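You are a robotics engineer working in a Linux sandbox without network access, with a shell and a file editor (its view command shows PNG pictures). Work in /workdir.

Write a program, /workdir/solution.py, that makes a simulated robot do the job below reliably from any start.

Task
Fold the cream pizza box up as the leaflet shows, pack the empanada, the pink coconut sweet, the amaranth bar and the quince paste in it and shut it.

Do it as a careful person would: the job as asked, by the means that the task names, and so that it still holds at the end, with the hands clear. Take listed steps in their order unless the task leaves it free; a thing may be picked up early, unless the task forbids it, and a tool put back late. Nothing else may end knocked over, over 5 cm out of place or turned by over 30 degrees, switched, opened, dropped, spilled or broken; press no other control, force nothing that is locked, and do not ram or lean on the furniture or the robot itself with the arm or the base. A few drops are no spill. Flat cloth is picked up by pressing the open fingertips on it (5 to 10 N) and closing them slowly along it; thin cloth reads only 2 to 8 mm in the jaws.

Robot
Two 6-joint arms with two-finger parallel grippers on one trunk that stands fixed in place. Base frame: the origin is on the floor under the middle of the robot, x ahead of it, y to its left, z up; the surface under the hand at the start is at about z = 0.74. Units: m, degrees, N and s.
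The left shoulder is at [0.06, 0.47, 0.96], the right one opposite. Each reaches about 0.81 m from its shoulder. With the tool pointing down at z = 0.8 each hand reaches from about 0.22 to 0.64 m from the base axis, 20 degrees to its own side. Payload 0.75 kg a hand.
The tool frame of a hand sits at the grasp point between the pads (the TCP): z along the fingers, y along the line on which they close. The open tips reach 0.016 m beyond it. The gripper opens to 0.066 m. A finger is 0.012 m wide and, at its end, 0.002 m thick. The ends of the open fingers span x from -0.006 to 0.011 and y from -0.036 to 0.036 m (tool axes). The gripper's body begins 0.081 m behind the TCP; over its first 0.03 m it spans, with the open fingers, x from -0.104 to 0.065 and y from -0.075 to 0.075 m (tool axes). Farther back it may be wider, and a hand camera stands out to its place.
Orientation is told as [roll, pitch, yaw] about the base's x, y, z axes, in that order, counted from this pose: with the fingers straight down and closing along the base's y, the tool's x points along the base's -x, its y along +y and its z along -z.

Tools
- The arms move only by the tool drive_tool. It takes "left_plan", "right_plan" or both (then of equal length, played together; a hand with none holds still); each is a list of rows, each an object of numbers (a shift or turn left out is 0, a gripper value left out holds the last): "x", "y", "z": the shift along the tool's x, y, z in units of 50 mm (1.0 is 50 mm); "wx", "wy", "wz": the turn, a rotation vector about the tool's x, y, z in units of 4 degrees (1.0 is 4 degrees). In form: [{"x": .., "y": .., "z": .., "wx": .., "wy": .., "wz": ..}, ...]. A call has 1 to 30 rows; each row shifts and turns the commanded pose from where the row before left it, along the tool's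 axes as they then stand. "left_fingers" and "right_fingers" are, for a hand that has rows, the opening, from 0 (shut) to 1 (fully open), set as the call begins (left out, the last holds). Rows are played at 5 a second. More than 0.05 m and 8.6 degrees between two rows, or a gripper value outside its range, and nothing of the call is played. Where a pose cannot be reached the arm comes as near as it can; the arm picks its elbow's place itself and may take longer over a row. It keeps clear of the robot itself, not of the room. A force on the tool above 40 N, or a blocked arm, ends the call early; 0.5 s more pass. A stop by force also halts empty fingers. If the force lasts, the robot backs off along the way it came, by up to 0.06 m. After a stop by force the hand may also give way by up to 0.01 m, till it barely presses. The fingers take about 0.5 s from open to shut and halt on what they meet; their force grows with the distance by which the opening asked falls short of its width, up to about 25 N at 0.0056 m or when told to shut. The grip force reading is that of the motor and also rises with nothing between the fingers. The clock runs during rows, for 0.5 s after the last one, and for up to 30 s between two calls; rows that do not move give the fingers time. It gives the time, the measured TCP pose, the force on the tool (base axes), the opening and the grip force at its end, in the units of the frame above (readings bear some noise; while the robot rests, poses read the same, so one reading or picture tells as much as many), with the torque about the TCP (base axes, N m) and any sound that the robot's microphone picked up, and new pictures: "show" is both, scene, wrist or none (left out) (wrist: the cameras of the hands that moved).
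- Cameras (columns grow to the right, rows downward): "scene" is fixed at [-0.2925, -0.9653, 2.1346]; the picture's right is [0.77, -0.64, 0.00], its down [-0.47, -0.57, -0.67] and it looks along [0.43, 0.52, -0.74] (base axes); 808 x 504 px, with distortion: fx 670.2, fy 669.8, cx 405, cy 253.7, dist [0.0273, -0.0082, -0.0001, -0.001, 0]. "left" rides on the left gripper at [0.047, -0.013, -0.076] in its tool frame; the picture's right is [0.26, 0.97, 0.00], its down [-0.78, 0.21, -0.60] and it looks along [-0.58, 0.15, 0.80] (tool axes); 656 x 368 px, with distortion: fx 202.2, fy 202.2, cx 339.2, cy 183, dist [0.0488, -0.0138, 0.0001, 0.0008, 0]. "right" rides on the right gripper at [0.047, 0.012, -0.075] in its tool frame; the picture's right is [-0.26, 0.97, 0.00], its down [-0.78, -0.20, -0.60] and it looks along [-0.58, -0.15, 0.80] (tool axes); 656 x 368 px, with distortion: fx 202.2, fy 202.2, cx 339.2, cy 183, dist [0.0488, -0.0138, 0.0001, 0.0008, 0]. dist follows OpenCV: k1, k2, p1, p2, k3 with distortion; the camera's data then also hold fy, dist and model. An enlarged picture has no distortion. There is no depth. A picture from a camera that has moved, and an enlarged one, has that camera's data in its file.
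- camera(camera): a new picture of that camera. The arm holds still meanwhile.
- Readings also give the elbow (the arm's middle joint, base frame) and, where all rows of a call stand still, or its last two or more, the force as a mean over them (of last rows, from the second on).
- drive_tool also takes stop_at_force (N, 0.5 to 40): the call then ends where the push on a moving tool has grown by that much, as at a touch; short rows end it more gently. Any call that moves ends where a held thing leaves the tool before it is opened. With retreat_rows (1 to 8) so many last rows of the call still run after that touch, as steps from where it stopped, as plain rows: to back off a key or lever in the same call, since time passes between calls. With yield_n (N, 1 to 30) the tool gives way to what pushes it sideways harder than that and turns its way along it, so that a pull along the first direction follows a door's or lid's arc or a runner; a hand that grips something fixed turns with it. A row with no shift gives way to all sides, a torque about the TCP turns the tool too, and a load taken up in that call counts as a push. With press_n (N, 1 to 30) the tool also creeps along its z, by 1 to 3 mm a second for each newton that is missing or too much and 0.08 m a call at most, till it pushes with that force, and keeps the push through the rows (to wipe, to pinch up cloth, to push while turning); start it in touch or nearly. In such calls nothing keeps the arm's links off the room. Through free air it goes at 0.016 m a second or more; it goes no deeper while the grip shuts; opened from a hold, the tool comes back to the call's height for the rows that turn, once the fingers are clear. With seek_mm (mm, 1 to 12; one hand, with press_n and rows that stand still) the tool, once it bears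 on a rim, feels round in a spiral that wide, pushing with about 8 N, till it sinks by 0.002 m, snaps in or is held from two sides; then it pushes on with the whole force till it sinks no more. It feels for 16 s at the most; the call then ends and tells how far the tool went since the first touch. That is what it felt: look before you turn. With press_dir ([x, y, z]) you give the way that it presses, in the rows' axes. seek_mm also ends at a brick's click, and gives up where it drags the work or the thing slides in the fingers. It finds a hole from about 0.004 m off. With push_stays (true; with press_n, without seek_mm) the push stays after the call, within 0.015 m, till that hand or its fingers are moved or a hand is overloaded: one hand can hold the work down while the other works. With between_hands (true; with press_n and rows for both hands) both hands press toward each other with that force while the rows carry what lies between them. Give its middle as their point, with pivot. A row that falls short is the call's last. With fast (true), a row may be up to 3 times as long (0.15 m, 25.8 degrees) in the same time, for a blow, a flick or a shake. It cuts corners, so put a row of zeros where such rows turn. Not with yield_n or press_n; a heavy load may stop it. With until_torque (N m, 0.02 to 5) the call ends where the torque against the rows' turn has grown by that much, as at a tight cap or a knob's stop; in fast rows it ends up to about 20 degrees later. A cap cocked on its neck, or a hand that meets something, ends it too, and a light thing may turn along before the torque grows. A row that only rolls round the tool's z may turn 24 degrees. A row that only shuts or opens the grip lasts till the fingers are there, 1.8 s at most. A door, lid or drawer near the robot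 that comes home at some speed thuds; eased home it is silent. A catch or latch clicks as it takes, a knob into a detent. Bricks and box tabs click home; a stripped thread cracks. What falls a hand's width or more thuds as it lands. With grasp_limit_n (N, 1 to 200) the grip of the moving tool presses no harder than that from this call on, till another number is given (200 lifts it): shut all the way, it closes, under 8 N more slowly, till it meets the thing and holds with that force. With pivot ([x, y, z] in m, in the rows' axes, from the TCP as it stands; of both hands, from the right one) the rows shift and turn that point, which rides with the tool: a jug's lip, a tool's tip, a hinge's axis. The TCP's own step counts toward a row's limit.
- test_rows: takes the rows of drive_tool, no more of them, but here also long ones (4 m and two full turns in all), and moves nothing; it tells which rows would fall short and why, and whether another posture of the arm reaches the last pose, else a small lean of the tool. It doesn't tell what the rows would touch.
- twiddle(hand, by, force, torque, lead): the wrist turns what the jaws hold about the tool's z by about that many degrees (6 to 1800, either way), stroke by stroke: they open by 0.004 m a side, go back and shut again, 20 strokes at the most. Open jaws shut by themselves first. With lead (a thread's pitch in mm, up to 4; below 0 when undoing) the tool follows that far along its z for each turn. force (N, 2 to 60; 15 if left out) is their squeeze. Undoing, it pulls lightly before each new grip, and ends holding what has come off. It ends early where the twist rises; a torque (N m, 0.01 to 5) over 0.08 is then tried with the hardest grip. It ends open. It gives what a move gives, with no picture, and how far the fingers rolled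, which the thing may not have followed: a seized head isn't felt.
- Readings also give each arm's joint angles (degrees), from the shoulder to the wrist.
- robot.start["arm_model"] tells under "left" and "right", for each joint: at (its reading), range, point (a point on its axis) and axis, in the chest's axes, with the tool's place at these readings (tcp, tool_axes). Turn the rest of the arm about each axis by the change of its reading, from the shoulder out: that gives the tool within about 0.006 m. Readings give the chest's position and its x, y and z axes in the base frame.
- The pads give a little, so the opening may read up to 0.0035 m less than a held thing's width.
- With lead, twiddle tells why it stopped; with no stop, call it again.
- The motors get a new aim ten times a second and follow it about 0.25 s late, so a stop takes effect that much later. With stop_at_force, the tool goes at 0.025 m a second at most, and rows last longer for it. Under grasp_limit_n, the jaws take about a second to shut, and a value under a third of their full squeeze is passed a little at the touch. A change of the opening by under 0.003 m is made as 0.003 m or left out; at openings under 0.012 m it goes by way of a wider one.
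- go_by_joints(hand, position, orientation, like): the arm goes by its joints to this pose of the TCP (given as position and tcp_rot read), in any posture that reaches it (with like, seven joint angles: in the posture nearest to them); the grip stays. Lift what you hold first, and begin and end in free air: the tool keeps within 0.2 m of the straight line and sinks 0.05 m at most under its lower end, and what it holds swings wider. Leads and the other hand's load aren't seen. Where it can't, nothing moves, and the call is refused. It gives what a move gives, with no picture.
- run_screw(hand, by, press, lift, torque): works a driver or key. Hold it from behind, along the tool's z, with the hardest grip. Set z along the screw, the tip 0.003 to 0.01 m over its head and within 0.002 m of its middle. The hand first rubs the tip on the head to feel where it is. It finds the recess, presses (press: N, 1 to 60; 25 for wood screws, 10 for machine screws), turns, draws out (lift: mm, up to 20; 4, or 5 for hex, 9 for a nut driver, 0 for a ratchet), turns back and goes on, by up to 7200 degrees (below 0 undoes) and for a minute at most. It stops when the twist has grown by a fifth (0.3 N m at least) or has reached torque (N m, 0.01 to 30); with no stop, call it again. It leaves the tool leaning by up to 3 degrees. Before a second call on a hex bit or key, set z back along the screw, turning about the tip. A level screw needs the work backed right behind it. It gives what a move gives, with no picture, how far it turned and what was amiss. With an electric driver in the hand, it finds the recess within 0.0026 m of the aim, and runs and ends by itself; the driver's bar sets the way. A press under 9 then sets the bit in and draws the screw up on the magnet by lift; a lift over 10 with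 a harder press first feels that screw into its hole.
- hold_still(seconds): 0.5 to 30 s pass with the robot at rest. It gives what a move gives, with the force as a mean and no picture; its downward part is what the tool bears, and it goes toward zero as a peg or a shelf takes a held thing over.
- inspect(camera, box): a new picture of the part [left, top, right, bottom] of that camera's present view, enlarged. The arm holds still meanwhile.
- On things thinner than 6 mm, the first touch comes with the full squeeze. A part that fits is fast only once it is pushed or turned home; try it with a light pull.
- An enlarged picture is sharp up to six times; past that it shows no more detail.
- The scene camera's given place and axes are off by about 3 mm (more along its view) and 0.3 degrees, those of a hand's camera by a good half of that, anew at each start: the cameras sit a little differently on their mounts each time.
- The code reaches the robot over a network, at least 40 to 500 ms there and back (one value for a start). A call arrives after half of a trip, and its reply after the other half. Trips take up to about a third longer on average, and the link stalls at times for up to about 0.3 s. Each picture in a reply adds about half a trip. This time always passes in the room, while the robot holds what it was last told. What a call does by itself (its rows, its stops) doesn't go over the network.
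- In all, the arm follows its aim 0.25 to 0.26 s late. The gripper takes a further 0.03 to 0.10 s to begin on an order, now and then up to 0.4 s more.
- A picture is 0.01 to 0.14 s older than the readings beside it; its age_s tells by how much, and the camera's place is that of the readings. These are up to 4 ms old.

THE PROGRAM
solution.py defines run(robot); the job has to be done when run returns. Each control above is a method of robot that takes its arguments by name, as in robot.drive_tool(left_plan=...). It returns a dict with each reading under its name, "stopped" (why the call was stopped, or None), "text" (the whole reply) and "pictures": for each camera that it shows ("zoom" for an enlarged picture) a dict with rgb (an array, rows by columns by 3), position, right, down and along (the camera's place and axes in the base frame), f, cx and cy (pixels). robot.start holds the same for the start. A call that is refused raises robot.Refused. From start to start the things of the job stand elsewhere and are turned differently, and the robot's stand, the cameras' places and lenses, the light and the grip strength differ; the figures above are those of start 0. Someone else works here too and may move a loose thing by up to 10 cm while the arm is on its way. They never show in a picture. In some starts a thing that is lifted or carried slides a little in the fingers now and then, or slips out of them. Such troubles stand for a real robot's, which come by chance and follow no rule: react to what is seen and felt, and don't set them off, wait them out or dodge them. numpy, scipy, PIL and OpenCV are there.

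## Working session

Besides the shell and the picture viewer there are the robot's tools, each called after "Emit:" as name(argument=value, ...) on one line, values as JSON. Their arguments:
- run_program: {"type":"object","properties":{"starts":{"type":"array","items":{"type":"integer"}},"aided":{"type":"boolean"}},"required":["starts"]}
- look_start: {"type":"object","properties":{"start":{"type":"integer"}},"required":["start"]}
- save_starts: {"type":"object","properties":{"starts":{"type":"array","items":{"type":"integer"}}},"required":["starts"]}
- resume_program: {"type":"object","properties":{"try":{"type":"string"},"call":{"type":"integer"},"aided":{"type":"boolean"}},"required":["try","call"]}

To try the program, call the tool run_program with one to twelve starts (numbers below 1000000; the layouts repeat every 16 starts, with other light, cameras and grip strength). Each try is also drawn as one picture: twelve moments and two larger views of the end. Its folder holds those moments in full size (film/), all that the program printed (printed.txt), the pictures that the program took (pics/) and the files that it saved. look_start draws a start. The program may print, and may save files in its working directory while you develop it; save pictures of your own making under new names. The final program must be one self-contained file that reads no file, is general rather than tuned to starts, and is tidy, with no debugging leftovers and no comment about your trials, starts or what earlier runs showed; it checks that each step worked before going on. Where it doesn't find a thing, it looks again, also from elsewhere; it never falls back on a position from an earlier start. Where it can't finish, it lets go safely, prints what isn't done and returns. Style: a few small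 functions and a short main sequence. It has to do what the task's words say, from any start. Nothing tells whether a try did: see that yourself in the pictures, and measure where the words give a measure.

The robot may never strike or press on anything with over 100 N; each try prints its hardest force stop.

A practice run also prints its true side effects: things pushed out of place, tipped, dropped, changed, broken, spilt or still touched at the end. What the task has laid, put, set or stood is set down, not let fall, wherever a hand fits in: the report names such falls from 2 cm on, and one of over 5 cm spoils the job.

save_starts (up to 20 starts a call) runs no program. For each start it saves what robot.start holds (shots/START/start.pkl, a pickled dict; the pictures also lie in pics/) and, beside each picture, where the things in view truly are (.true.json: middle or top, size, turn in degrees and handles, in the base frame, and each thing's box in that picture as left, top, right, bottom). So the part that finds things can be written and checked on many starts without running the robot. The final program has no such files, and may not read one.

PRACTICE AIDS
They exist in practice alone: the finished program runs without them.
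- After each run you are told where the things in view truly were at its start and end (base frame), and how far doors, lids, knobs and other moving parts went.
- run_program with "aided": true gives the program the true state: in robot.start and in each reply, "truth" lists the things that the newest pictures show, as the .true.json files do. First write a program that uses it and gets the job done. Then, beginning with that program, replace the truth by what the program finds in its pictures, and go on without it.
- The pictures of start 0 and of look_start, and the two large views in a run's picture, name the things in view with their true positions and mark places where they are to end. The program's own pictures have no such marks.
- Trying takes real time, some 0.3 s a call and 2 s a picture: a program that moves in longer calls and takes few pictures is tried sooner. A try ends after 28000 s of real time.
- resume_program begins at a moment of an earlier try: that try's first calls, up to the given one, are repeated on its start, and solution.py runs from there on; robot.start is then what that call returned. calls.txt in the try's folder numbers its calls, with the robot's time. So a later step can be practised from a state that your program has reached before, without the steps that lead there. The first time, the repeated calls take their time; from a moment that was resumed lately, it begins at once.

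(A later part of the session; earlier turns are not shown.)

```bash
cd /workdir; cat src/6_fold.py
```

```text
# ---------------------------------------------------------------- ways of bending card

PAD_SLOPE = 4.7
# The blank's centre of weight, and spots to drag it by: u, v, and the radius at which its friction then seems to act.
BALANCE = np.array([0, 75])
SPOTS = [(0, 190, 280), (0, 225, 280), (0, 318, 230)] + [
    (s * u, v, radius) for s in (-1, 1) for u, v, radius in ((106, -112, 180), (106, 108, 180), (98, 232, 220))]
# Rolling the front wall over: the hand's lean and opening, the outer tip's x and z, and the downward push.
ROLL = [(33, 45, 5, 36, 3), (18, 42, 7, 36, 6), (8, 37, 8, 33, 10), (2, 33, 8, 28, 12), (0, 28, 7, 23, 13),
        (0, 23, 5, 22, 10), (0, 20, 3.5, 22, 7), (0, 15, 3, 22, 5)]
LOCKED = {'front wall': 90, 'wall top': 88, 'inner wall': 92, 'left side': 89, 'right side': 89,
          'left front ear': 90, 'right front ear': 90}
SPRUNG = {'front wall': 48, 'wall top': 15, 'inner wall': 87, 'left side': 84, 'right side': 84,
          'left front ear': 78, 'right front ear': 78}
SHUT = {'back wall': 88, 'lid': 92, 'flap': 86}
AJAR = {'back wall': 45, 'lid': 25, 'flap': 62}


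def crease(box, name, v=None):
    """Frame on the table under a panel's crease, with x pointing outward over the flat panel."""
    _, point, out, _ = PANELS[name]
    return box.T @ pose([point[0], point[1] if v is None else v, 0], turn(Z, out))


def length(name):
    _, point, out, outline = PANELS[name]
    return 48.4 if name == 'inner wall' else ((np.array(outline) - point) @ cs(out)).max()


def face(r, angle):
    """The point (x, z) on the outer face of a raised panel, r from its crease."""
    return r * cs(angle) + 1.5 * cs(angle - 90) + [0, 1.5]


def finger(H, x, z, lean, side, half, pitch=0, y=0):
    """Tool pose with one fingertip at (x, y, z) of the crease frame H: the outer one if half, which is half
    the opening, is positive. The wrist leans outward; side is 1 for the tool's y to point outward."""
    R = turn(Y, lean) @ turn(X, pitch) @ turn(Z, -90 * side) @ DOWN
    return H @ pose(np.array([x, y, z]) - R @ (TIP + [0, side * half, 0]), R)


def sprung_back(angle):
    return 0.62 * (angle - 11)


def hold(arm, box, v, force, opening=60, lean=25, z=3):
    """Press both fingertips on the box's middle line."""
    at = lambda above: post(box.T, 0, v, z + above, 90 * arm.side, lean)
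    approach(arm, box, lambda: at(10), 120, grip=opening, limit=200)
    arm.move([at(4), at(0)], step=3)
    arm.move(at(0), push=-force * Z)
    arm.holding = arm.sent


def dragged(T, spot, target):
    """Where the box comes to lie when a spot on it is dragged to a target."""
    lever = spot[:2] - BALANCE
    for point in np.linspace(apply(T, np.r_[spot[:2], 0]), target, 5)[1:]:
        step = apply(inv(T), point) - np.r_[spot[:2], 0]
        angle = np.degrees((lever[0] * step[1] - lever[1] * step[0]) / (lever @ lever + spot[2] ** 2))
        T = T @ pose(step) @ about(np.r_[spot[:2], 0], Z, angle)
    return T


def plan_drag(arm, box, place):
    """The spot and the target of the drag that does most to bring the box to a place, within the free part of the table."""
    def excess(T):
        x, y, _ = apply(T, rim).T
        return np.array([x[y < 350].max() - 585, -140 - y.min(), y.max() - 520, 350 - apply(T, np.r_[BALANCE, 0])[0]])

    def cost(drag):
        spot, start, target = drag
        ends, T = np.array([start, target]), dragged(box.T, spot, target)
        awkward = [np.linalg.norm((ends - arm.pivots[1])[:, :2], axis=1).max() - 590, np.abs(ends[:, 0] - 435).max() - 125,
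                   *(excess(T) - allowed)]
        shift, angle = gap(T, place)
        return shift + 0.5 * angle ** 2 + 3 * angle + 0.03 * np.linalg.norm(target - start) + 20 * max(0, *awkward)

    frames = box.frames()
    rim = np.array([apply(inv(box.T) @ frame, point) for frame, point in zip(frames[EDGES[0]], EDGES[1])])
    allowed, drags = np.max([excess(box.T), excess(place), np.zeros(4)], axis=0), []
    for spot in np.array(SPOTS + [(0, v * arm.side, 330) for v in (-35, 0, 25)]):
        start, end = (apply(T, np.r_[spot[:2], 0]) for T in (box.T, place))
        if frames[panel_at(spot)][2, 2] > 0.998:
            steps = [np.r_[far * cs(way), 0] for far in (15, 35, 70, 120) for way in range(0, 360, 30)]
            drags += [(spot, start, start + step) for step in steps + [end - start, (place - box.T)[:3, 3]]]
    spot, _, target = min(drags, key=cost)
    return spot, target


def bring(arm, box, place, play=(8, 4)):
    """Slide the box to a place under the shut fingertips, if it is not there."""
    at = lambda point, z: post(on_table(*point[:2]), 0, 0, z, 90 * arm.side, 25)
    for _ in range(14):
        if (gap(box.T, place) < play).all():
            return
        park(arm.other)
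        spot, target = plan_drag(arm, box, place)
        approach(arm, box, lambda: at(apply(box.T, np.r_[spot[:2], 0]), 13), 120, grip=0, limit=200)
        start, aim = apply(box.T, np.r_[spot[:2], 0]), target
        arm.move([at(start, 7), at(start, 3)], step=3)
        arm.move(at(start, 3), push=-18 * Z)
        offset = start - arm.T[:3, 3]
        for _ in range(2):
            arm.move(at(aim, 3), step=10, push=-18 * Z, rest=1)
            reached = np.r_[(arm.T[:3, 3] + offset)[:2], TABLE]
            aim = aim + np.clip(target - reached, -10, 10)
        box.T = dragged(box.T, spot, reached)
        arm.move(up(arm.T, 30))
        arm.move(up(arm.goal, 70), grip=66)
        inspect(arm, box)
    require((gap(box.T, place) < np.multiply(play, 2)).all(), 'the box does not slide to its working place')


def crimp(arm, box, name, again, side, v=None, most=40, pitch=0):
    """Give a low panel a bend with one hand: the inner finger holds the card down, the outer one brings it up.
    Where a flat panel has slipped from it before, the outer finger dips by another amount."""
    start, size = np.clip(box[name], 0, 50), length(name)
    double = name == 'inner wall'
    dip, limit = ((0.3, 1.3, -0.5)[again % 3], 12) if start < 4 else (0, 12 if double else 10)
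    edge, roll = face(size, start), np.interp(start, [0, 6, 35, 55], [-2.4, -2, 0, 17])
    anchor = np.array([max(edge[0] - (61 - (edge[1] - 3) * cs(roll)[1]) / cs(roll)[0], -45), 3.0])
    on_pad = max((edge - anchor) @ cs(roll + 90), 0)

    def jaws(angle):
        """The roll and the opening that keep the panel's edge at the same place on the pad."""
        d = face(size, angle) - anchor
        roll = bearing(d) - np.degrees(np.arcsin(on_pad / np.linalg.norm(d)))
        return roll, d @ cs(roll) - on_pad * np.tan(np.radians(PAD_SLOPE))

    def at(roll, opening, above=0):
        z = 3 + above + 2 * max(cs(roll)[1], 0) + 6 * abs(cs(pitch)[1])
        return finger(crease(box, name, v), anchor[0], z, dip - roll, side, -opening / 2, pitch)

    end = start
    while end < (80 if double or start > 4 else 36) and jaws(end + 2)[0] < most:
        end += 2
    push, squeeze = -(22 if start < 15 else 19) * Z, np.interp(on_pad, [4, 15], [14, 6])
    eased = push + (end > 40) * crease(box, name)[:3, :3] @ [5.5, 0, 3.5]
    approach(arm, box, lambda: at(roll, 66, edge[1] + 10), 100, grip=66, limit=limit)
    arm.move([at(roll, 66, 10), at(roll, 66, 4), at(roll, 66)], step=6)
    arm.move(at(roll, 66), push=push)
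    for angle in [start, *np.linspace(start + 1.5, end, 4)]:
        roll, opening = jaws(angle)
        arm.move(at(roll, opening - 2), rate=4, push=eased if roll > most / 2 else push, grip=opening - squeeze,
                 rest=5 * (angle < start + 2))
    caught, rest = arm.grip > 2, max(sprung_back(end), start)
    if end > 40:
        arm.move(arm.goal, push=eased, rest=8)
    for angle in np.linspace(end, rest + 6, int(np.ceil((end - rest) / 26)) + 1)[1:]:
        roll, opening = jaws(angle)
        arm.move(at(roll, opening - 1), rate=4, push=-8 * Z, grip=opening - 1)
    arm.move(at(roll, opening, 4), grip=opening + 3, rest=1)
    opening = min(opening + 10, 66)
    free = at(roll, opening, 5) @ pose([0, 0, -on_pad - 12])
    arm.move([at(roll, opening, 5), free, up(free, 30)], step=12, grip=opening)
    box.expect(name, max(rest - 10 * double, start) if caught else start, 7)
    arm.move(pose((80 if double else -80) * crease(box, name)[:3, 0]) @ up(arm.goal, max(TABLE + 100 - arm.goal[2, 3], 0)))
    inspect(arm, box, 100)


def sweep(arm, box, name, side, end, seconds, v=None, lean=15, pitch=0):
    """Bring a raised panel over with the pad of the outer finger, while the other hand holds the box."""
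    def tip(angle):
        return face(length(name), angle) - np.interp(angle, [12, 25, 50], [9, 12, 8]) * cs(max(angle, 90 - lean - PAD_SLOPE))

    at = lambda p: finger(crease(box, name, v), *p, lean, side, 22.5, pitch)
    first = lambda: np.maximum(tip(box[name]), [-99, 2.5])
    reached = lambda: bearing(np.maximum(apply(inv(crease(box, name, v)), arm.tip(side))[::2] - [0, 1.5], [-99, 0])) + 2
    approach(arm, box, lambda: at(first() + [9, 25]), grip=45)
    arm.move([at(first() + [8, 1]), at(first())], step=6)
    angles = np.arange(min(box[name] + 5, end - 15, 125), min(end - 14, 126), 5)
    arm.move([at(tip(angle)) for angle in angles], step=10)
    aim = angles[-1]
    for child, (parent, *_) in PANELS.items():
        if parent == name:
            box.expect(child, -8, 5, 5)
    for _ in range(6):
        box.expect(name, reached(), 6)
        look(arm, box)
        if reached() > end - 2:
            break
        aim = min(aim + 0.7 * (end - reached()), end + 25)
        arm.move(at(tip(aim)), step=3)
    arm.wait(seconds)
    back = 0.55 * end - 5
    arm.move([at(tip(angle)) for angle in np.linspace(aim, back, 8)[1:]] + [at(tip(back) + [6, 25])], step=10)
    box.expect(name, sprung_back(end) + 3, 8)
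    inspect(arm, box)


def turn_ear(arm, box, wall, end, r):
    """Sweep an ear inward with the tip of the outer finger, low down so that its side wall stays upright.
    The left hand does the back ears and the right hand the front ones."""
    su, sv = (-1 if wall == 'left' else 1), arm.side
    side, ear = f'{wall} side', f'{wall} {"back" if sv > 0 else "front"} ear'

    def at(angle, out=0, z=7):
        c, s = cs(angle)
        return post(box.T, su * (62.5 - r * s + 2 * c + out), sv * (89.2 + r * c + 2 * s), z, sv * 90, 20)

    splay = lambda: (r + 12) * max(-cs(box[ear])[1], 0)
    out = lambda: 47 * cs(box[side])[0] + splay() + 9
    approach(arm, box, lambda: at(0, out(), 60), grip=40)
    arm.move([at(0, out(), 25), at(0, 8 + splay())], step=12)
    arm.move([at(angle) for angle in np.linspace(0, end, 19)], step=10)
    arm.wait(4)
    arm.move([at(angle) for angle in np.linspace(end, 60, 6)[1:]] + [at(55, 0, 65)], step=12)
    box.expect(ear, 70, 12)
    box.expect(side, doubt=4)
    arm.move(post(box.T, -su * 5, sv * 90, 90, sv * 90, 20))
    inspect(arm, box)


def nudge(arm, box, wall):
    """Push a side wall in until its ears stand on the floor of the box."""
    at = lambda out, z: post(box.T, (-1 if wall == 'left' else 1) * (63 + out), -52, z, -90, 20)
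    approach(arm, box, lambda: at(22, 65), 90, grip=40)
    arm.move([at(22, 38), at(-7, 38)], step=8, rest=2)
    arm.move([at(16, 38), at(16, 70)], step=12)
    box.expect(f'{wall} side', doubt=4)


def pinch_ear(arm, box, wall, end):
    """Straddle a side wall and squeeze its back ear against it."""
    su, ear = (-1 if wall == 'left' else 1), f'{wall} back ear'

    def at(angle, opening=46, back=0, z=8):
        c, s = cs(angle)
        return post(box.T, su * (81.5 - 36 * s + 1.5 * c + opening / 2), 89.2 + 36 * c + 1.5 * s + back, z, 90, 20)

    approach(arm, box, lambda: at(box[ear], 46, 22, 62), 100, grip=46, limit=8)
    arm.move([at(box[ear], 46, 14, 30), at(box[ear], 46, 9)], step=12)
    arm.move([at(angle) for angle in np.linspace(box[ear], 115, 7)], step=10)
    for angle in (128, 142, end):
        opening = 1.5 + cs(angle) @ [-1.5, 36]
        arm.move(at(angle, opening), step=4, grip=opening - 2, rest=1)
    arm.wait(4)
    arm.move([at(angle) for angle in np.linspace(end - 15, 75, 6)] + [at(75, 46, 10, 65)], step=12, grip=46)
    box.expect(ear, sprung_back(end), 9)
    inspect(arm, box, 100)


def curl_front(arm, box):
    """Give the front wall a first bend, then curl the inner wall back over it."""
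    def tip(angle, wall=None):
        wall = wall or np.interp(angle, [30, 70, 105, 130], [16, 26, 26, 14])
        top = wall + np.interp(angle, [25, 60], [2, 11])
        edge = 49.1 * cs(wall) + 6.8 * cs(top) + face(48.4, top + angle)
        return edge - 15 * cs(max(top + angle, 78 - PAD_SLOPE))

    at = lambda p, lean=12: finger(crease(box, 'front wall'), *p, lean, -1, 20)
    approach(arm, box, lambda: at((114, 30), 33), grip=40, limit=200)
    start = box['inner wall']
    arm.move([at((110, 2.5), 33), at((66, 2.5), 33)], step=8)
    arm.move([at(face(66, angle), 33) for angle in range(8, 41, 8)], step=8, rest=5)
    arm.move([at(face(68, 14), 33), at(tip(start) + [4, -3])], step=8)
    arm.move([at(tip(angle)) for angle in np.arange(start + 5, 151, 5)], step=8)
    arm.wait(15)
    arm.move([at(tip(angle, 11)) for angle in np.linspace(150, 90, 6)[1:]] + [at((64, 50)), at((68, 75)), at((85, 80))], step=10)
    box.expect('front wall', 11, 5)
    box.expect('wall top', 0, 2)
    box.expect('inner wall', 85, 12)
    inspect(arm, box, 120)


def roll_front(arm, box):
    """Raise the front wall, then pinch the inner wall down behind the ears. The hand keeps its hold."""
    def tip(angle):
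        return face(56, angle) - np.interp(angle, [12, 25, 50, 80], [7, 12, 12, 13]) * cs(max(angle, 55))

    H = lambda: crease(box, 'front wall')
    at = lambda p, lean, y=52, opening=66: finger(H(), *p, lean, -1, opening / 2, 0, y)
    first = lambda: np.maximum(tip(box['front wall']), [0, 2])
    approach(arm, box, lambda: at(first() + [36, 40], 30, 0), 120, grip=66, limit=12)
    inward = -H()[:3, 0]
    arm.move([at(first() + [16, 0], 30, 0), at(first(), 30, 0)], step=6)
    arm.move([at(tip(angle), 30, 0) for angle in np.linspace(box['front wall'], 84, 18)[1:]], step=8, push=0.7 * inward)
    arm.wait(10)
    arm.move([at(tip(65), 30, 0), at(face(43, 42), 40, 0), at(face(43, 42), 40), at(face(34, 42), 42)], step=8)
    arm.move([at(face(34, angle), 42) for angle in (55, 68, 78, 85)], step=6, push=inward)
    arm.move(at(face(34, 85), 42, opening=57), grip=56, push=inward)
    for rows, out in ((ROLL, 0), (ROLL[2:], 3), (ROLL[2:], 5)):
        lag = np.zeros(2)
        for lean, opening, x, z, force in rows:
            spot = np.array([x + out * (opening > 25), z])
            arm.move(at(spot + lag, lean, opening=opening), step=4, rate=3, grip=opening - 1, limit=200, push=-force * Z, rest=1)
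            lag = np.clip(lag + 0.5 * (spot - apply(inv(H()), arm.tip(-1))[::2]), [-6, -9], 6)
        arm.move(at((1.5 + lag[0] / 2, 18), 0, opening=8), grip=0, push=-6 * Z, rest=6)
        if arm.width < 12:
            break
    require(arm.width < 12, 'the inner wall does not come down')
    arm.move(at((1.5 + lag[0] / 2, 14), -4, opening=8), grip=0, limit=12, push=-10 * Z, rest=3)
    for name, angle in LOCKED.items():
        box.expect(name, angle, 2)
    box.expect('wall top', 58, 5)
    box.expect('inner wall', 121, 5)


def press_front(left, right, box):
    """Press on the wall top until the tabs click into their slots, while the right hand pinches the wall."""
    at = lambda z, u=-66, v=-82: post(box.T, u, v, z, 155, 34, 55)
    left.move(up(left.goal, 70))
    approach(left, box, lambda: at(75, -70, 20), 90, grip=0, limit=200)
    left.move(at(62), step=15)
    left.move(at(53), step=4)
    with suppress(Mishap):
        for force, helping, limit in ((12, 14, 10), (22, 0, 0), (28, 0, 0), (33, 20, 16), (35, 25, 20), (38, 0, 0), (43, 0, 0)):
            if not clicked(left):
                left.move(at(50), push=-force * Z, rest=2)
            if helping and not clicked(left):
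                right.move(right.goal, grip=0, limit=limit, push=-helping * Z, rest=2)
    if clicked(left):
        left.move(at(50), push=-25 * Z)
        level_front(right, box)
    left.move(at(51), push=-8 * Z)
    left.move([at(58), at(64, -70, -40), at(80, -70, 20)], step=12)
    require(clicked(left), 'the tabs of the inner wall are not in their slots')


def level_front(arm, box):
    """Let go of the front wall and press its top down level."""
    top = pose(2.3 * box.T[:3, 1]) @ up(arm.T, TABLE + 53 - apply(arm.T, TIP)[2])
    arm.move(arm.T, rest=1)
    arm.move(arm.goal, grip=30, limit=200, rest=2)
    arm.move(up(top, 12))
    arm.move(up(top, 12), grip=0, rest=2)
    arm.move(top, step=4)
    for force in (14, 21, 26, 12):
        arm.move(up(top, -1), push=-force * Z, rest=2)
    arm.move([up(top, 12), pose(-15 * box.T[:3, 1]) @ up(top, 25)], step=12)


def clicked(arm):
    return 'click' in arm.heard + arm.other.heard


def on_lid(wall, lid, r, out=1.5):
    """The point (v, z) that is r along the lid from its crease and out from its outer face."""
    return [86.7, 1.5] + 48.9 * cs(wall) + r * cs(wall + lid) + out * cs(wall + lid - 90)


def lift_lid(arm, box, end=62):
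    """Pinch the lid's flap and lift it until the back wall keeps a bend."""
    def at(wall, r=15, out=1):
        angle = wall + box['flap'] + np.interp(wall, [0, end], [2, -4])
        return finger(box.T @ pose(R=turn(Z, 90)), *(on_lid(wall, 0, 163.4 + out, 0) + r * cs(angle)), 90 - angle, 1, 0)

    start = max(box['back wall'], 0)
    approach(arm, box, lambda: at(start, 55, 0), grip=36, limit=200)
    arm.move(at(start, 15, 0), step=12)
    arm.move(at(start, 15, 0), grip=0, rest=3)
    arm.move([at(wall) for wall in np.arange(start + 2, end + 1, 2)], step=15)
    arm.wait(5)
    arm.move([at(wall) for wall in np.linspace(end, 26, 8)[1:]], step=15)
    arm.move(at(26), grip=40, rest=1)
    arm.move(at(26, 65))
    box.expect('back wall', 21, 4)
    box.expect('lid', 1, 2)
    box.expect('flap', doubt=3)
    inspect(arm, box)


def behind_lid(box, u, wall, lid=0, r=None):
    """Tool pose with the shut fingers on the outside of the lid, r from its crease."""
    lean = np.interp(wall, [50, 90], [43, 35])
    r = r or np.interp(wall + lid, [60, 90, 120], [141, 110, 80])
    v, z = on_lid(wall, lid, r, 1.5 + (163.4 - r) * np.tan(np.radians(max(104 - lean - wall - lid, 0))))
    return post(box.T, u, v + 6 * cs(lean)[0], z - 12 * cs(lean)[1], 90, lean)


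def raise_lid(arm, box, u, lid=0, r=None):
    """Reach under the half-raised lid, stand the back wall up and bring the lid to an angle with it.
    A lid whose crease has gone limp is pushed close to that crease, so that the wall follows."""
    limp = box['lid'] * (box['lid'] > 20)
    start = lambda: 0.75 * (box['back wall'] + 0.7 * box['lid']) + 9 - 0.7 * limp
    at = lambda wall: behind_lid(box, u, wall, limp, limp and np.interp(wall + limp, [60, 80, 100], [141, 125, 30]))
    away = lambda v, z: pose(box.T[:3, :3] @ [0, v, z]) @ at(start() - 3)
    approach(arm, box, lambda: away(60, 20), 210, grip=0, limit=200)
    arm.move([away(40, 0), away(0, 0)], step=12)
    arm.move([at(wall) for wall in np.arange(start(), 91, 2)], step=15)
    arm.move([behind_lid(box, u, 90, angle, 30 if limp else r) for angle in np.arange(min(limp + 3, lid), lid + 1, 3)], step=15)


def prop_lid(arm, box):
    """Bend the back wall so far that the lid stays half open."""
    raise_lid(arm, box, 0, 21, 110)
    arm.wait(15)
    path = [behind_lid(box, 0, wall) for wall in range(90, 47, -6)]
    arm.move(path + [pose(40 * box.T[:3, 1]) @ path[-1]], step=15)
    box.expect('back wall', 43, 5)
    box.expect('lid', 6, 4)
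    inspect(arm, box, 210)


def swing_lid(left, right, box):
    """Bring the lid over until its flap hangs above the front wall."""
    hold(right, box, -82, 15, lean=38, z=50)
    raise_lid(left, box, 20, 60)
    left.move(behind_lid(box, 20, 90, 63), step=15)
    right.move([right.T @ pose([0, 0, -20]), pose(-60 * box.T[:3, 1]) @ right.T @ pose([0, 0, -30])])
    left.move([behind_lid(box, 20, 90, lid) for lid in (66, 69)], step=15)
    box.expect('back wall', 90, 1.5)
    box.expect('lid', 66, 3)


def tuck_lid(left, right, box):
    """Straddle the lid's front corner, squeeze the flap in behind the front wall and press the lid home."""
    def corner(lid, fold, above=0, opening=None, shift=(0, 0)):
        """The pose and the opening with one tip on the lid and the other on the face of the flap."""
        top = on_lid(90, lid, 128.4, 1.5 + above)
        d = top - (on_lid(90, lid, 163.4, 0) + 27 * cs(90 + lid + fold) + 1.5 * cs(lid + fold))
        opening = opening or np.linalg.norm(d)
        v, z = top + shift
        return finger(box.T @ pose(R=turn(Z, -90)), -v, z + 1, bearing(d), -1, -opening / 2), opening

    behind = lambda v, z: post(box.T, 0, v + 5.4, z, 90, 25)
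    on_box = lambda T, point: apply(inv(box.T) @ T, point)[1:]
    approach(right, box, lambda: corner(68, box['flap'] + 28, 14, 66)[0], 180, grip=66, limit=200)
    flap, shift = box['flap'], np.zeros(2)
    right.move(corner(72, flap + 20, 0, 66)[0], step=5)
    left.move([up(left.goal, 20), behind(110, 75), behind(102, 22)], grip=60)
    left.move(behind(87.5, 22), step=4)
    right.move(corner(72, flap - 12, 0, 66)[0], step=5)
    for fold in [*np.linspace(flap, 108, 6), 108, 108]:
        T, opening = corner(72, fold, shift=shift)
        right.move(T, step=4, grip=opening, rest=1)
        slid = max(on_box(left.T, TIP + 6 * X)[0] - 88.2, 0)
        miss = on_box(corner(72, fold)[0], TIP) + [slid, 0] - on_box(right.T, TIP)
        shift = np.clip(shift + [0.7, 0.4] * miss, [-25, -5], [25, 5])
    right.move(corner(79, 103, shift=shift)[0], step=4, rest=1)
    right.move(corner(79, 72, 0, 52, shift * [0.5, 1])[0], step=4, grip=52)
    right.move(corner(80, 72, 0, 66, shift * [0, 1])[0], step=4, grip=66)
    right.move(corner(91, 62, 0, 66)[0], step=4, push=-6 * Z, rest=2)
    left.move([behind(105, 22), behind(120, 120)])
```

```bash
cd /workdir; cat src/8_main.py src/4_box.py
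```

```text
# ---------------------------------------------------------------- the steps

SIDES_PLACE, FRONT_PLACE, ROLL_PLACE, LID_PLACE = on_table(400, 125), on_table(385, 45), on_table(385, 20), on_table(395, -45)


def bend(box, name, least, action, tries=3):
    """Work on a panel until it is seen to stand at the least angle; action is told how often it has failed."""
    for failures in range(tries):
        if box[name] >= least:
            return
        box.working = [name]
        action(failures)
    require(box[name] >= least, f'the {name} does not stay folded')


def calibrate_left(left, right, box):
    park(right)
    calibrate(left, box, 30, 4)
    bring(left, box, SIDES_PLACE, (25, 8))
    calibrate(left, box, 30)


def calibrate_right(left, right, box):
    bring(left, box, SIDES_PLACE)
    park(left)
    calibrate(right, box, 0.7)
    right.calibrated, before = False, box.copy()
    require(look(left, box) and gap(box.T, before.T)[0] < 6, 'the blank has been moved')
    right.calibrated = True
    box.adopt(before)


def fold_sides(left, right, box):
    bring(left, box, SIDES_PLACE)
    park(right)
    bend(box, 'right side', 8, lambda again: crimp(left, box, 'right side', again, 1, 55))
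    bend(box, 'left side', 8, lambda again: crimp(left, box, 'left side', again, -1, 30))
    bring(left, box, SIDES_PLACE, (13, 4))
    left.travel(post(box.T, -20, 130, 100, 90, 10, -90))
    hold(right, box, -65, 22)
    bend(box, 'left side', 74, lambda again: sweep(left, box, 'left side', -1, 139 + 4 * again, 25, 58, 8, 8))
    bend(box, 'right side', 74, lambda again: sweep(left, box, 'right side', 1, 139 + 4 * again, 25, 60, 15, -17))
    for wall in ('left', 'right'):
        bend(box, f'{wall} back ear', 50, lambda _: turn_ear(left, box, wall, 135, 38))


def fold_front_ears(left, right, box):
    bring(left, box, FRONT_PLACE)
    hold(left, box, 42, 15)
    for wall in ('left', 'right'):
        box.expect(f'{wall} back ear', 68, 6)
    bend(box, 'inner wall', 22, lambda again: crimp(right, box, 'inner wall', again, -1, most=38, pitch=13), 6)
    for wall in ('left', 'right'):
        bend(box, f'{wall} front ear', 68, lambda again: turn_ear(right, box, wall, 135 + 5 * again, 42))
        nudge(right, box, wall)
    hold(left, box, 42, 24, 24)
    bend(box, 'inner wall', 68, lambda _: curl_front(right, box))


def fold_front(left, right, box):
    if clicked(left):
        return
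    bring(left, box, ROLL_PLACE)
    hold(left, box, 42, 24, 24)
    try:
        roll_front(right, box)
        press_front(left, right, box)
    finally:
        for name, angle in (LOCKED if clicked(left) else SPRUNG).items():
            box.expect(name, angle, *((0.7, 0) if clicked(left) else (6, 2)))


def fold_back_ears(left, right, box):
    bring(left, box, ROLL_PLACE, (20, 6))
    left.travel(post(box.T, -40, 160, 100, 90, 20), 90)
    hold(right, box, -8, 20, lean=32)
    for wall in ('left', 'right'):
        bend(box, f'{wall} back ear', 82, lambda again: pinch_ear(left, box, wall, 150 + 5 * again))


def fold_lid_panels(left, right, box):
    bring(left, box, LID_PLACE)
    park(right)
    bend(box, 'right wing', 8, lambda again: crimp(left, box, 'right wing', again, 1, 240))
    bend(box, 'flap', 8, lambda again: crimp(left, box, 'flap', again, 1))
    bend(box, 'left wing', 8, lambda again: crimp(left, box, 'left wing', again, -1, 240))
    bring(left, box, LID_PLACE, (13, 4))
    left.travel(post(box.T, 0, 300, 100, 90, 10))
    hold(right, box, 146, 27, 66, 33)
    bend(box, 'left wing', 89, lambda again: sweep(left, box, 'left wing', 1, 155 + 5 * again, 5, 248, 8, 4))
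    bend(box, 'right wing', 89, lambda again: sweep(left, box, 'right wing', -1, 149 + 5 * again, 5, 245, 15, -15))
    bend(box, 'flap', 48, lambda again: sweep(left, box, 'flap', 1, 104 + 5 * again, 10))
    left.travel(post(box.T, 0, 300, 100, 90, 10))


def open_lid(left, right, box):
    if box['back wall'] < 5:
        bring(left, box, LID_PLACE, (18, 6))
        left.travel(post(box.T, 0, 300, 100, 90, 10))
    hold(right, box, 10, 15, lean=28)
    bend(box, 'back wall', 14, lambda _: lift_lid(left, box))
    bend(box, 'back wall', 35, lambda _: prop_lid(left, box))
    inspect(right, box)


def pack(left, right, box):
    park(left)
    right.travel(post(box.T, 0, -70, 150, -90, 18, 90), grip=66)
    inspect(right, box)
    if not box.contents:
        bring(right, box, LID_PLACE, (30, 10))
    for food in FOODS:
        if food.name not in box.contents:
            pack_one(right, box, food)
    for food in missing(right, box, FOODS):
        pack_one(right, box, food)


def check_lid(arm, box):
    """Take the hand off the lid and see that it stays down and hides the food."""
    arm.move(up(arm.T, 120), step=12)
    for name, angle in SHUT.items():
        box.expect(name, angle, 4)
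    arm.wait(10)
    inspect(arm, box)
    view = arm.view()
    hidden = sum(not packed(view, box, food) for food in FOODS) > 2
    require(hidden and box['back wall'] > 82 and box['back wall'] + box['lid'] > 175, 'the lid does not stay shut')


def shut(left, right, box):
    box.working = ['back wall', 'lid']
    try:
        if box['back wall'] + box['lid'] < 150:
            swing_lid(left, right, box)
            tuck_lid(left, right, box)
        else:
            hold(right, box, -45, 8, z=52)
        check_lid(right, box)
    except Mishap:
        for name, angle in AJAR.items():
            box.expect(name, angle, 1, 0.5)
        raise


STEPS = [(calibrate_left, 'bringing the blank within reach'), (calibrate_right, 'calibrating both arms'),
         (fold_sides, 'the side walls and back ears'), (fold_front_ears, 'the front ears'), (fold_front, 'the front wall'),
         (fold_back_ears, 'squaring the back ears'), (fold_lid_panels, 'the wings and the flap'), (open_lid, 'the back wall'),
         (pack, 'packing'), (shut, 'shutting the lid')]


def withdraw(left, right):
    """Let go, draw both hands back along their fingers and park them."""
    for arm in (left, right):
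        with suppress(Mishap):
            arm.move(arm.T, grip=arm.width + 20, limit=200, rest=2)
            arm.move(arm.T @ pose([0, 0, -50]), step=10)
    for arm in (left, right):
        with suppress(Mishap):
            park(arm)


def attempt(step, left, right, box):
    """Do a step; after a mishap let go, look afresh and try again."""
    for failures in range(4):
        try:
            if failures and step is not calibrate_left:
                find(left, box)
            step(left, right, box)
            return True
        except (Mishap, np.linalg.LinAlgError) as mishap:
            print(f'{step.__name__}: {mishap}')
            withdraw(left, right)
    return False


def run(robot):
    left, right = Arm(robot, 'left'), Arm(robot, 'right')
    left.other, right.other = right, left
    box = Box(on_table(430, 100))
    for done, (step, _) in enumerate(STEPS):
        if not attempt(step, left, right, box):
            return print('Not done: ' + '; '.join(words for _, words in STEPS[done:]))
    withdraw(left, right)
    print('The box is folded, packed and shut.')


# ---------------------------------------------------------------- the box

def mirrored(half):
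    return half + [(-u, v) for u, v in reversed(half)]


def list_panels():
    """Each panel of the flat blank: its parent, a point on its crease, its outward bearing and its outline."""
    panels = {
        'floor': (None, (0, 0), 0, mirrored([(81.5, -86.5), (81.5, 86.7)])),
        'front wall': ('floor', (0, -86.5), -90, mirrored([(82.6, -135.6), (82.6, -86.5)])),
        'wall top': ('front wall', (0, -135.6), -90, mirrored([(78.7, -142.4), (78.7, -135.6)])),
        'inner wall': ('wall top', (0, -142.4), -90, mirrored(
            [(28, -190.8), (28, -193.8), (61, -193.8), (61, -190.8), (75.5, -190.8), (78.7, -142.4)])),
        'back wall': ('floor', (0, 86.7), 90, mirrored([(81.5, 86.7), (81.5, 135.6)])),
        'lid': ('back wall', (0, 135.6), 90, mirrored([(77.3, 135.6), (77.3, 299)])),
        'flap': ('lid', (0, 299), 90, mirrored([(72.3, 299), (60.9, 339.2)])),
    }
    for name, s in (('left', -1), ('right', 1)):
        out, side = 90 - 90 * s, f'{name} side'
        placed = lambda outline: [(s * u, v) for u, v in outline[::s]]
        panels[side] = ('floor', (s * 81.5, 0), out, placed([(81.5, -83.2), (130.7, -83.2), (130.7, 83.2), (81.5, 83.2)]))
        panels[f'{name} front ear'] = (side, (s * 106, -83.2), -90, placed(
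            [(84.5, -83.2), (84.5, -144.2), (118.6, -144.2), (128.7, -123.5), (128.7, -83.2)]))
        panels[f'{name} back ear'] = (side, (s * 106, 83.2), 90, placed(
            [(84.5, 83.2), (128.7, 83.2), (128.7, 119), (118.6, 138.6), (84.5, 138.6)]))
        panels[f'{name} wing'] = ('lid', (s * 77.3, 217), out, placed(
            [(77.3, 140.2), (88, 143.8), (98, 152.2), (109, 168), (118, 186), (118, 275), (77.3, 291.5)]))
    return panels


PANELS = list_panels()
NAMES = list(PANELS)
PARENTS = [NAMES.index(parent) if parent else -1 for parent, *_ in PANELS.values()]
CREASES = [(np.r_[point, 1.5], np.cross(np.r_[cs(out), 0], Z)) for _, point, out, _ in PANELS.values()]
FRONT_EARS = [i for i, name in enumerate(NAMES) if 'front ear' in name]
SLOT = np.array([(25, -84.5, 3), (64.5, -84.5, 3), (64.5, -77, 3), (25, -77, 3)])


def draw_blank():
    blank = np.full((1400, 1400), -1, np.int16)
    for i, (*_, outline) in enumerate(PANELS.values()):
        cv2.fillPoly(blank, [np.round(2 * np.array(outline) + 700).astype(np.int32)], i)
    return blank


BLANK = draw_blank()


def panel_at(points):
    """Which panel holds these points of the flat blank; -1 for none."""
    cells = np.clip(np.round(2 * points[..., :2] + 700), 0, 1399).astype(int)
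    return BLANK[cells[..., 1], cells[..., 0]]


def list_edges():
    """Short pieces of the outlines: panel, middle, half the piece, outward normal, and the crease it lies on or 0."""
    edges = []
    for i, (*_, outline) in enumerate(PANELS.values()):
        corners = np.c_[outline, np.full(len(outline), 1.5)]
        for a, b in zip(corners, np.roll(corners, -1, axis=0)):
            count, out = round(np.linalg.norm(b - a) / 11), np.cross(unit(b - a), Z)
            for k in range(count):
                middle = a + (b - a) * (k + 0.5) / count
                j = panel_at(middle + 1.2 * out)
                crease = max(i, j) if j >= 0 and PARENTS[max(i, j)] == min(i, j) else 0
                edges.append((i, middle, (b - a) / count / 2, out, crease))
    return [np.array(column) for column in zip(*edges)]


EDGES = list_edges()


OFFSETS = np.arange(-40, 40.1, 0.5)
Fit = namedtuple('Fit', 'score found spread support')


class Box:
    """What is believed about the box: its pose, each crease's angle, the doubt about that angle,
    its slack, by which it may change between two looks, which panels are being worked on and what it holds."""

    def __init__(self, T):
        self.T, self.angles, self.working, self.contents = T, np.zeros(len(NAMES)), [], set()
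        self.doubts, self.slacks = np.full(len(NAMES), 0.3), np.zeros(len(NAMES))

    def __getitem__(self, name):
        return self.angles[NAMES.index(name)]

    def copy(self):
        return deepcopy(self)

    def adopt(self, other):
        self.T, self.angles, self.doubts = on_table(*other.T[:2, 3], heading(other.T)), other.angles, other.doubts

    def expect(self, name, angle=None, doubt=10, slack=2):
        i = NAMES.index(name)
        self.angles[i], self.doubts[i], self.slacks[i] = self.angles[i] if angle is None else angle, doubt, slack

    def frames(self):
        """For each panel, the pose that takes its points from the flat blank to where they are."""
        frames = [self.T]
        for parent, crease, angle in zip(PARENTS[1:], CREASES[1:], self.angles[1:]):
            frames.append(frames[parent] @ about(*crease, angle))
        return np.array(frames)

    def depths(self, eye, rays):
        """How far each ray from the eye goes till it meets each panel."""
        depths = []
        for i, frame in enumerate(self.frames()):
            start, along = apply(inv(frame), eye), rays @ frame[:3, :3]
            depth = (1.5 - start[2]) / np.where(np.abs(along[:, 2]) < 1e-6, 1e-6, along[:, 2])
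            depths.append(np.where((depth > 0) & (panel_at(start + depth[:, None] * along) == i), depth, np.inf))
        return np.array(depths).T

    def outline(self, eye):
        """The pieces of edge seen from the eye: panel, middle, half the piece, outward direction, and
        whether card gives way to something else there (1), the reverse (-1), or only the shade changes (0)."""
        panel, middle, half, out, crease = EDGES
        frames = self.frames()[panel]
        half, out = (np.einsum('nij,nj->ni', frames[:, :3, :3], v) for v in (half, out))
        middle = np.einsum('nij,nj->ni', frames[:, :3, :3], middle) + frames[:, :3, 3]
        ray = unit(middle - eye)
        slant = -(ray * frames[:, :3, 2]).sum(1)
        facing = np.sign(slant)[:, None] * frames[:, :3, 2]
        cut = (crease == 0) & ((ray * out).sum(1) < -0.25)
        across = unit(np.cross(half, ray))
        across *= np.sign((across * (out - cut[:, None] * facing)).sum(1))[:, None]
        inset = np.where((crease > 0) & (slant > 0), 1.5 * np.tan(np.radians(self.angles[crease].clip(0, 110)) / 2), 0)
        near = middle + 1.5 * facing - inset[:, None] * out
        others = np.arange(len(NAMES)) != panel[:, None]
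        front = np.where(others, self.depths(eye, unit(near - eye)), np.inf).min(1)
        seen = front > np.linalg.norm(near - eye, axis=1) - 1
        backed = np.isfinite(np.where(others, self.depths(eye, unit(middle + 3.5 * across - eye)), np.inf).min(1))
        faces = seen & (cut | (np.abs(slant) > 0.15)) & ((crease == 0) | (self.angles[crease] > 35))
        rims = seen & cut & backed & (self.angles[panel] > 10)
        kind = np.where(cut | ~backed, 1, 0)
        return [np.concatenate([a[faces], b[rims]]) for a, b in zip(
            (panel, near, half, across, kind), (panel, middle - 1.5 * facing, half, across, -kind))]

    def motions(self, panel, points):
        """How points on the panels move per mm or degree of the pose and of each crease."""
        frames, motions = self.frames(), np.zeros((len(panel), 6 + len(NAMES), 3))
        motions[:, :3] = self.T[:3, :3].T
        motions[:, 3:6] = np.radians(np.cross(self.T[:3, :3].T, (points - self.T[:3, 3])[:, None]))
        while panel.any():
            for i in set(panel) - {0}:
                pivot, axis = apply(frames[i], CREASES[i][0]), frames[i][:3, :3] @ CREASES[i][1]
                motions[panel == i, 6 + i] = np.radians(np.cross(axis, points[panel == i] - pivot))
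            panel = np.take(PARENTS, panel).clip(0)
        return motions

    def slots(self, view):
        """A mask of the floor's slots in a picture: they look like the front ears seen edge on."""
        mask = np.zeros_like(view.clear)
        for side in (-1, 1):
            corners = view.project(apply(self.T, SLOT * [side, 1, 1]))
            cv2.fillPoly(mask, [np.round(corners.clip(-9999, 9999)).astype(np.int32)], 1)
        return mask

    def evidence(self, view):
        """For each piece of edge in view: the log odds of its lying at each offset across itself, how the
        offset changes with the pose and the angles, its panel and its kind."""
        pieces = self.outline(view.T[:3, 3])
        pixel = view.project(pieces[1])
        along = view.project(pieces[1] + pieces[2]) - pixel
        keep = (np.abs(pixel / view.rgb.shape[1::-1] - 0.5) < 0.53).all(1) & (np.linalg.norm(along, axis=1) > 1.2)
        keep &= apply(inv(view.T), pieces[1])[:, 2] > 25
        panel, middle, _, across, kind, pixel, along = (a[keep] for a in (*pieces, pixel, along))
        normal = unit(along[:, ::-1] * [1, -1])
        normal *= np.sign(((view.project(middle + across) - pixel) * normal).sum(1))[:, None]
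        spots = (pixel[:, None, None] + np.linspace(-0.8, 0.8, 5)[:, None, None] * along[:, None, None]
                 + OFFSETS[:, None] * normal[:, None, None])
        reach = 1.1 * normal[:, None, None]
        step = (view.sample(view.card, spots - reach) - view.sample(view.card, spots + reach)).mean(1)
        step /= view.sample(view.light, spots).mean(1) + 1
        step = np.where(kind[:, None] == 0, 0.6 * np.abs(step), kind[:, None] * step)
        odds = np.log(0.4 + (np.maximum(step, 0) / 0.045) ** 2) * np.where(kind == 0, 0.4, 1)[:, None]
        odds *= view.sample(view.clear, spots).min(1) > 0.99
        ears = np.isin(panel, FRONT_EARS)
        odds[ears] *= view.sample(self.slots(view), spots[ears]).max(1) == 0
        moved = view.project(middle[:, None] + 0.1 * self.motions(panel, middle)) - pixel[:, None]
        return odds, (moved * normal[:, None]).sum(2) / 0.1, panel, kind

    def track(self, views, play, blurs=(1, 0.4, 0.1)):
        """Fit the pose, which may be off by play (three shifts, three turns), and the angles to pictures."""
        doubts, change = np.r_[play, self.doubts], np.zeros(6 + len(NAMES))
        for blur in blurs:
            odds, slopes, panel, kind = (np.concatenate(a) for a in zip(*[self.evidence(view) for view in views]))
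            if len(odds) < 8:
                return Fit(-99, 0, np.diag(np.square(play)), np.zeros(len(NAMES)))
            step = scan(odds, slopes, -change, doubts, blur)
            step, weights, information = polish(odds, slopes, -change, doubts, blur, step)
            self.T, self.angles, change = self.T @ twist(step), self.angles + step[6:], change + step
        spread, at = np.linalg.inv(information), odds[np.arange(len(odds)), cell(slopes @ step)]
        self.doubts = np.sqrt(np.diag(spread))[6:]
        counted = (at != 0) & (kind != 0)
        hits, pieces = (np.bincount(panel[counted], w[counted], len(NAMES)) for w in (weights > 0.25, np.ones(len(at))))
        score = rate(odds, slopes, step[None], np.ones(len(odds)))[0] - surprise(change, doubts)
        return Fit(score, hits.sum() / (pieces.sum() + 4), spread[:6, :6], hits / (pieces + 2))

    def searched(self, view, reach, turns):
        """A copy, moved to where its silhouette best fits the card seen on the table."""
        def grid(half):
            steps = np.arange(-half, half + 1, 4.0)
            return np.stack([*np.meshgrid(steps, steps), np.zeros((len(steps),) * 2)], -1)

        eye, size = view.T[:3, 3], 400
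        ground = grid(size) + self.T[:3, 3]
        shape = np.isfinite(self.depths(eye, unit(ground.reshape(-1, 3) - eye))).any(1).reshape(ground.shape[:2])
        around = cv2.dilate(shape.astype(np.uint8), np.ones((13, 13))) - shape
        template = (shape / shape.sum() - around / around.sum()).astype(np.float32)
        like_card = np.clip((view.card / view.light - 0.17) / 0.08, -1, 1) * view.clear
        ground = grid(size + reach) + self.T[:3, 3]
        table = view.sample(like_card, view.project(ground)) * (apply(inv(view.T), ground)[..., 2] > 25)
        fits = []
        for yaw in range(-turns, turns + 1, 3):
            turned = cv2.warpAffine(template, cv2.getRotationMatrix2D((size / 4, size / 4), -yaw, 1), template.shape)
            _, best, _, cell = cv2.minMaxLoc(cv2.matchTemplate(table, turned, cv2.TM_CCORR))
            fits.append((best, yaw, *(self.T[:2, 3] + 4 * np.array(cell) - reach)))
        _, yaw, x, y = max(fits)
        moved = self.copy()
        moved.T = on_table(x, y, heading(self.T) + yaw)
        return moved


def cell(offsets):
    return np.clip(np.round((offsets - OFFSETS[0]) * 2), 0, len(OFFSETS) - 1).astype(int)


def surprise(change, doubts):
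    return 3 * np.log1p((change / doubts) ** 2 / 5).sum(-1)


def rate(odds, slopes, trials, widths):
    """How well trial changes of state lay the edges where the picture has them, each edge blurred by a width."""
    rows, levels = np.arange(len(odds)), 0.9 * 1.5 ** np.arange(7)
    blurred = np.array([cv2.GaussianBlur(np.exp(odds), (0, 1), 2 * level) for level in levels])
    table = np.log(blurred[np.abs(np.log(widths[:, None] / levels)).argmin(1), rows]).clip(None, 2.2)
    table[:, [0, -1]] = 0
    return 0.5 * table[rows, cell(trials @ slopes.T)].sum(1)


def scan(odds, slopes, prior, doubts, blur):
    """Try out places on the table, then each crease's angle in turn, allowing for what is not settled yet."""
    change, loose = np.zeros(len(doubts)), doubts * blur
    creases = [[i] for i in range(6, len(doubts)) if np.abs(slopes[:, i] * doubts[i]).max() > 1]
    for group in [[0, 1, 5]] + creases:
        grid = np.stack(np.meshgrid(*[np.linspace(-3, 3, 91 if len(group) == 1 else 21)] * len(group)), -1)
        trials = np.tile(change, (grid.size // len(group), 1))
        trials[:, group] += grid.reshape(-1, len(group)) * doubts[group] * max(blur, 0.4)
        loose[group] *= 0.12
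        widths = np.sqrt(((slopes * loose) ** 2).sum(1) + 0.8)
        change = trials[(rate(odds, slopes, trials, widths) - surprise(trials - prior, doubts)).argmax()]
    return change


def polish(odds, slopes, prior, doubts, blur, change):
    """Settle all of the state together on the nearest edges. Also gives each edge's weight and the information."""
    tilt = np.linalg.norm((slopes * doubts * blur)[:, 2:5], axis=1)
    for share in (1, 0.7, 0.5, 0.3, 0.2, 0.1, 0, 0):
        width, miss = (1 + share * (1.5 + tilt))[:, None], OFFSETS - (slopes @ change)[:, None]
        belief = (np.exp(odds) - 1.2).clip(0, 400) * np.exp(-0.5 * (miss / width) ** 2) / (5 * width)
        belief /= belief.sum(1, keepdims=True) + 1.5
        information = slopes.T @ (slopes * belief.sum(1)[:, None]) / 2 + np.diag(doubts ** -2.0)
        pull = slopes.T @ (belief * miss).sum(1) / 2 + (prior - change) / doubts ** 2
        change = change + np.linalg.solve(information, pull)
    return change, belief.sum(1), information
```

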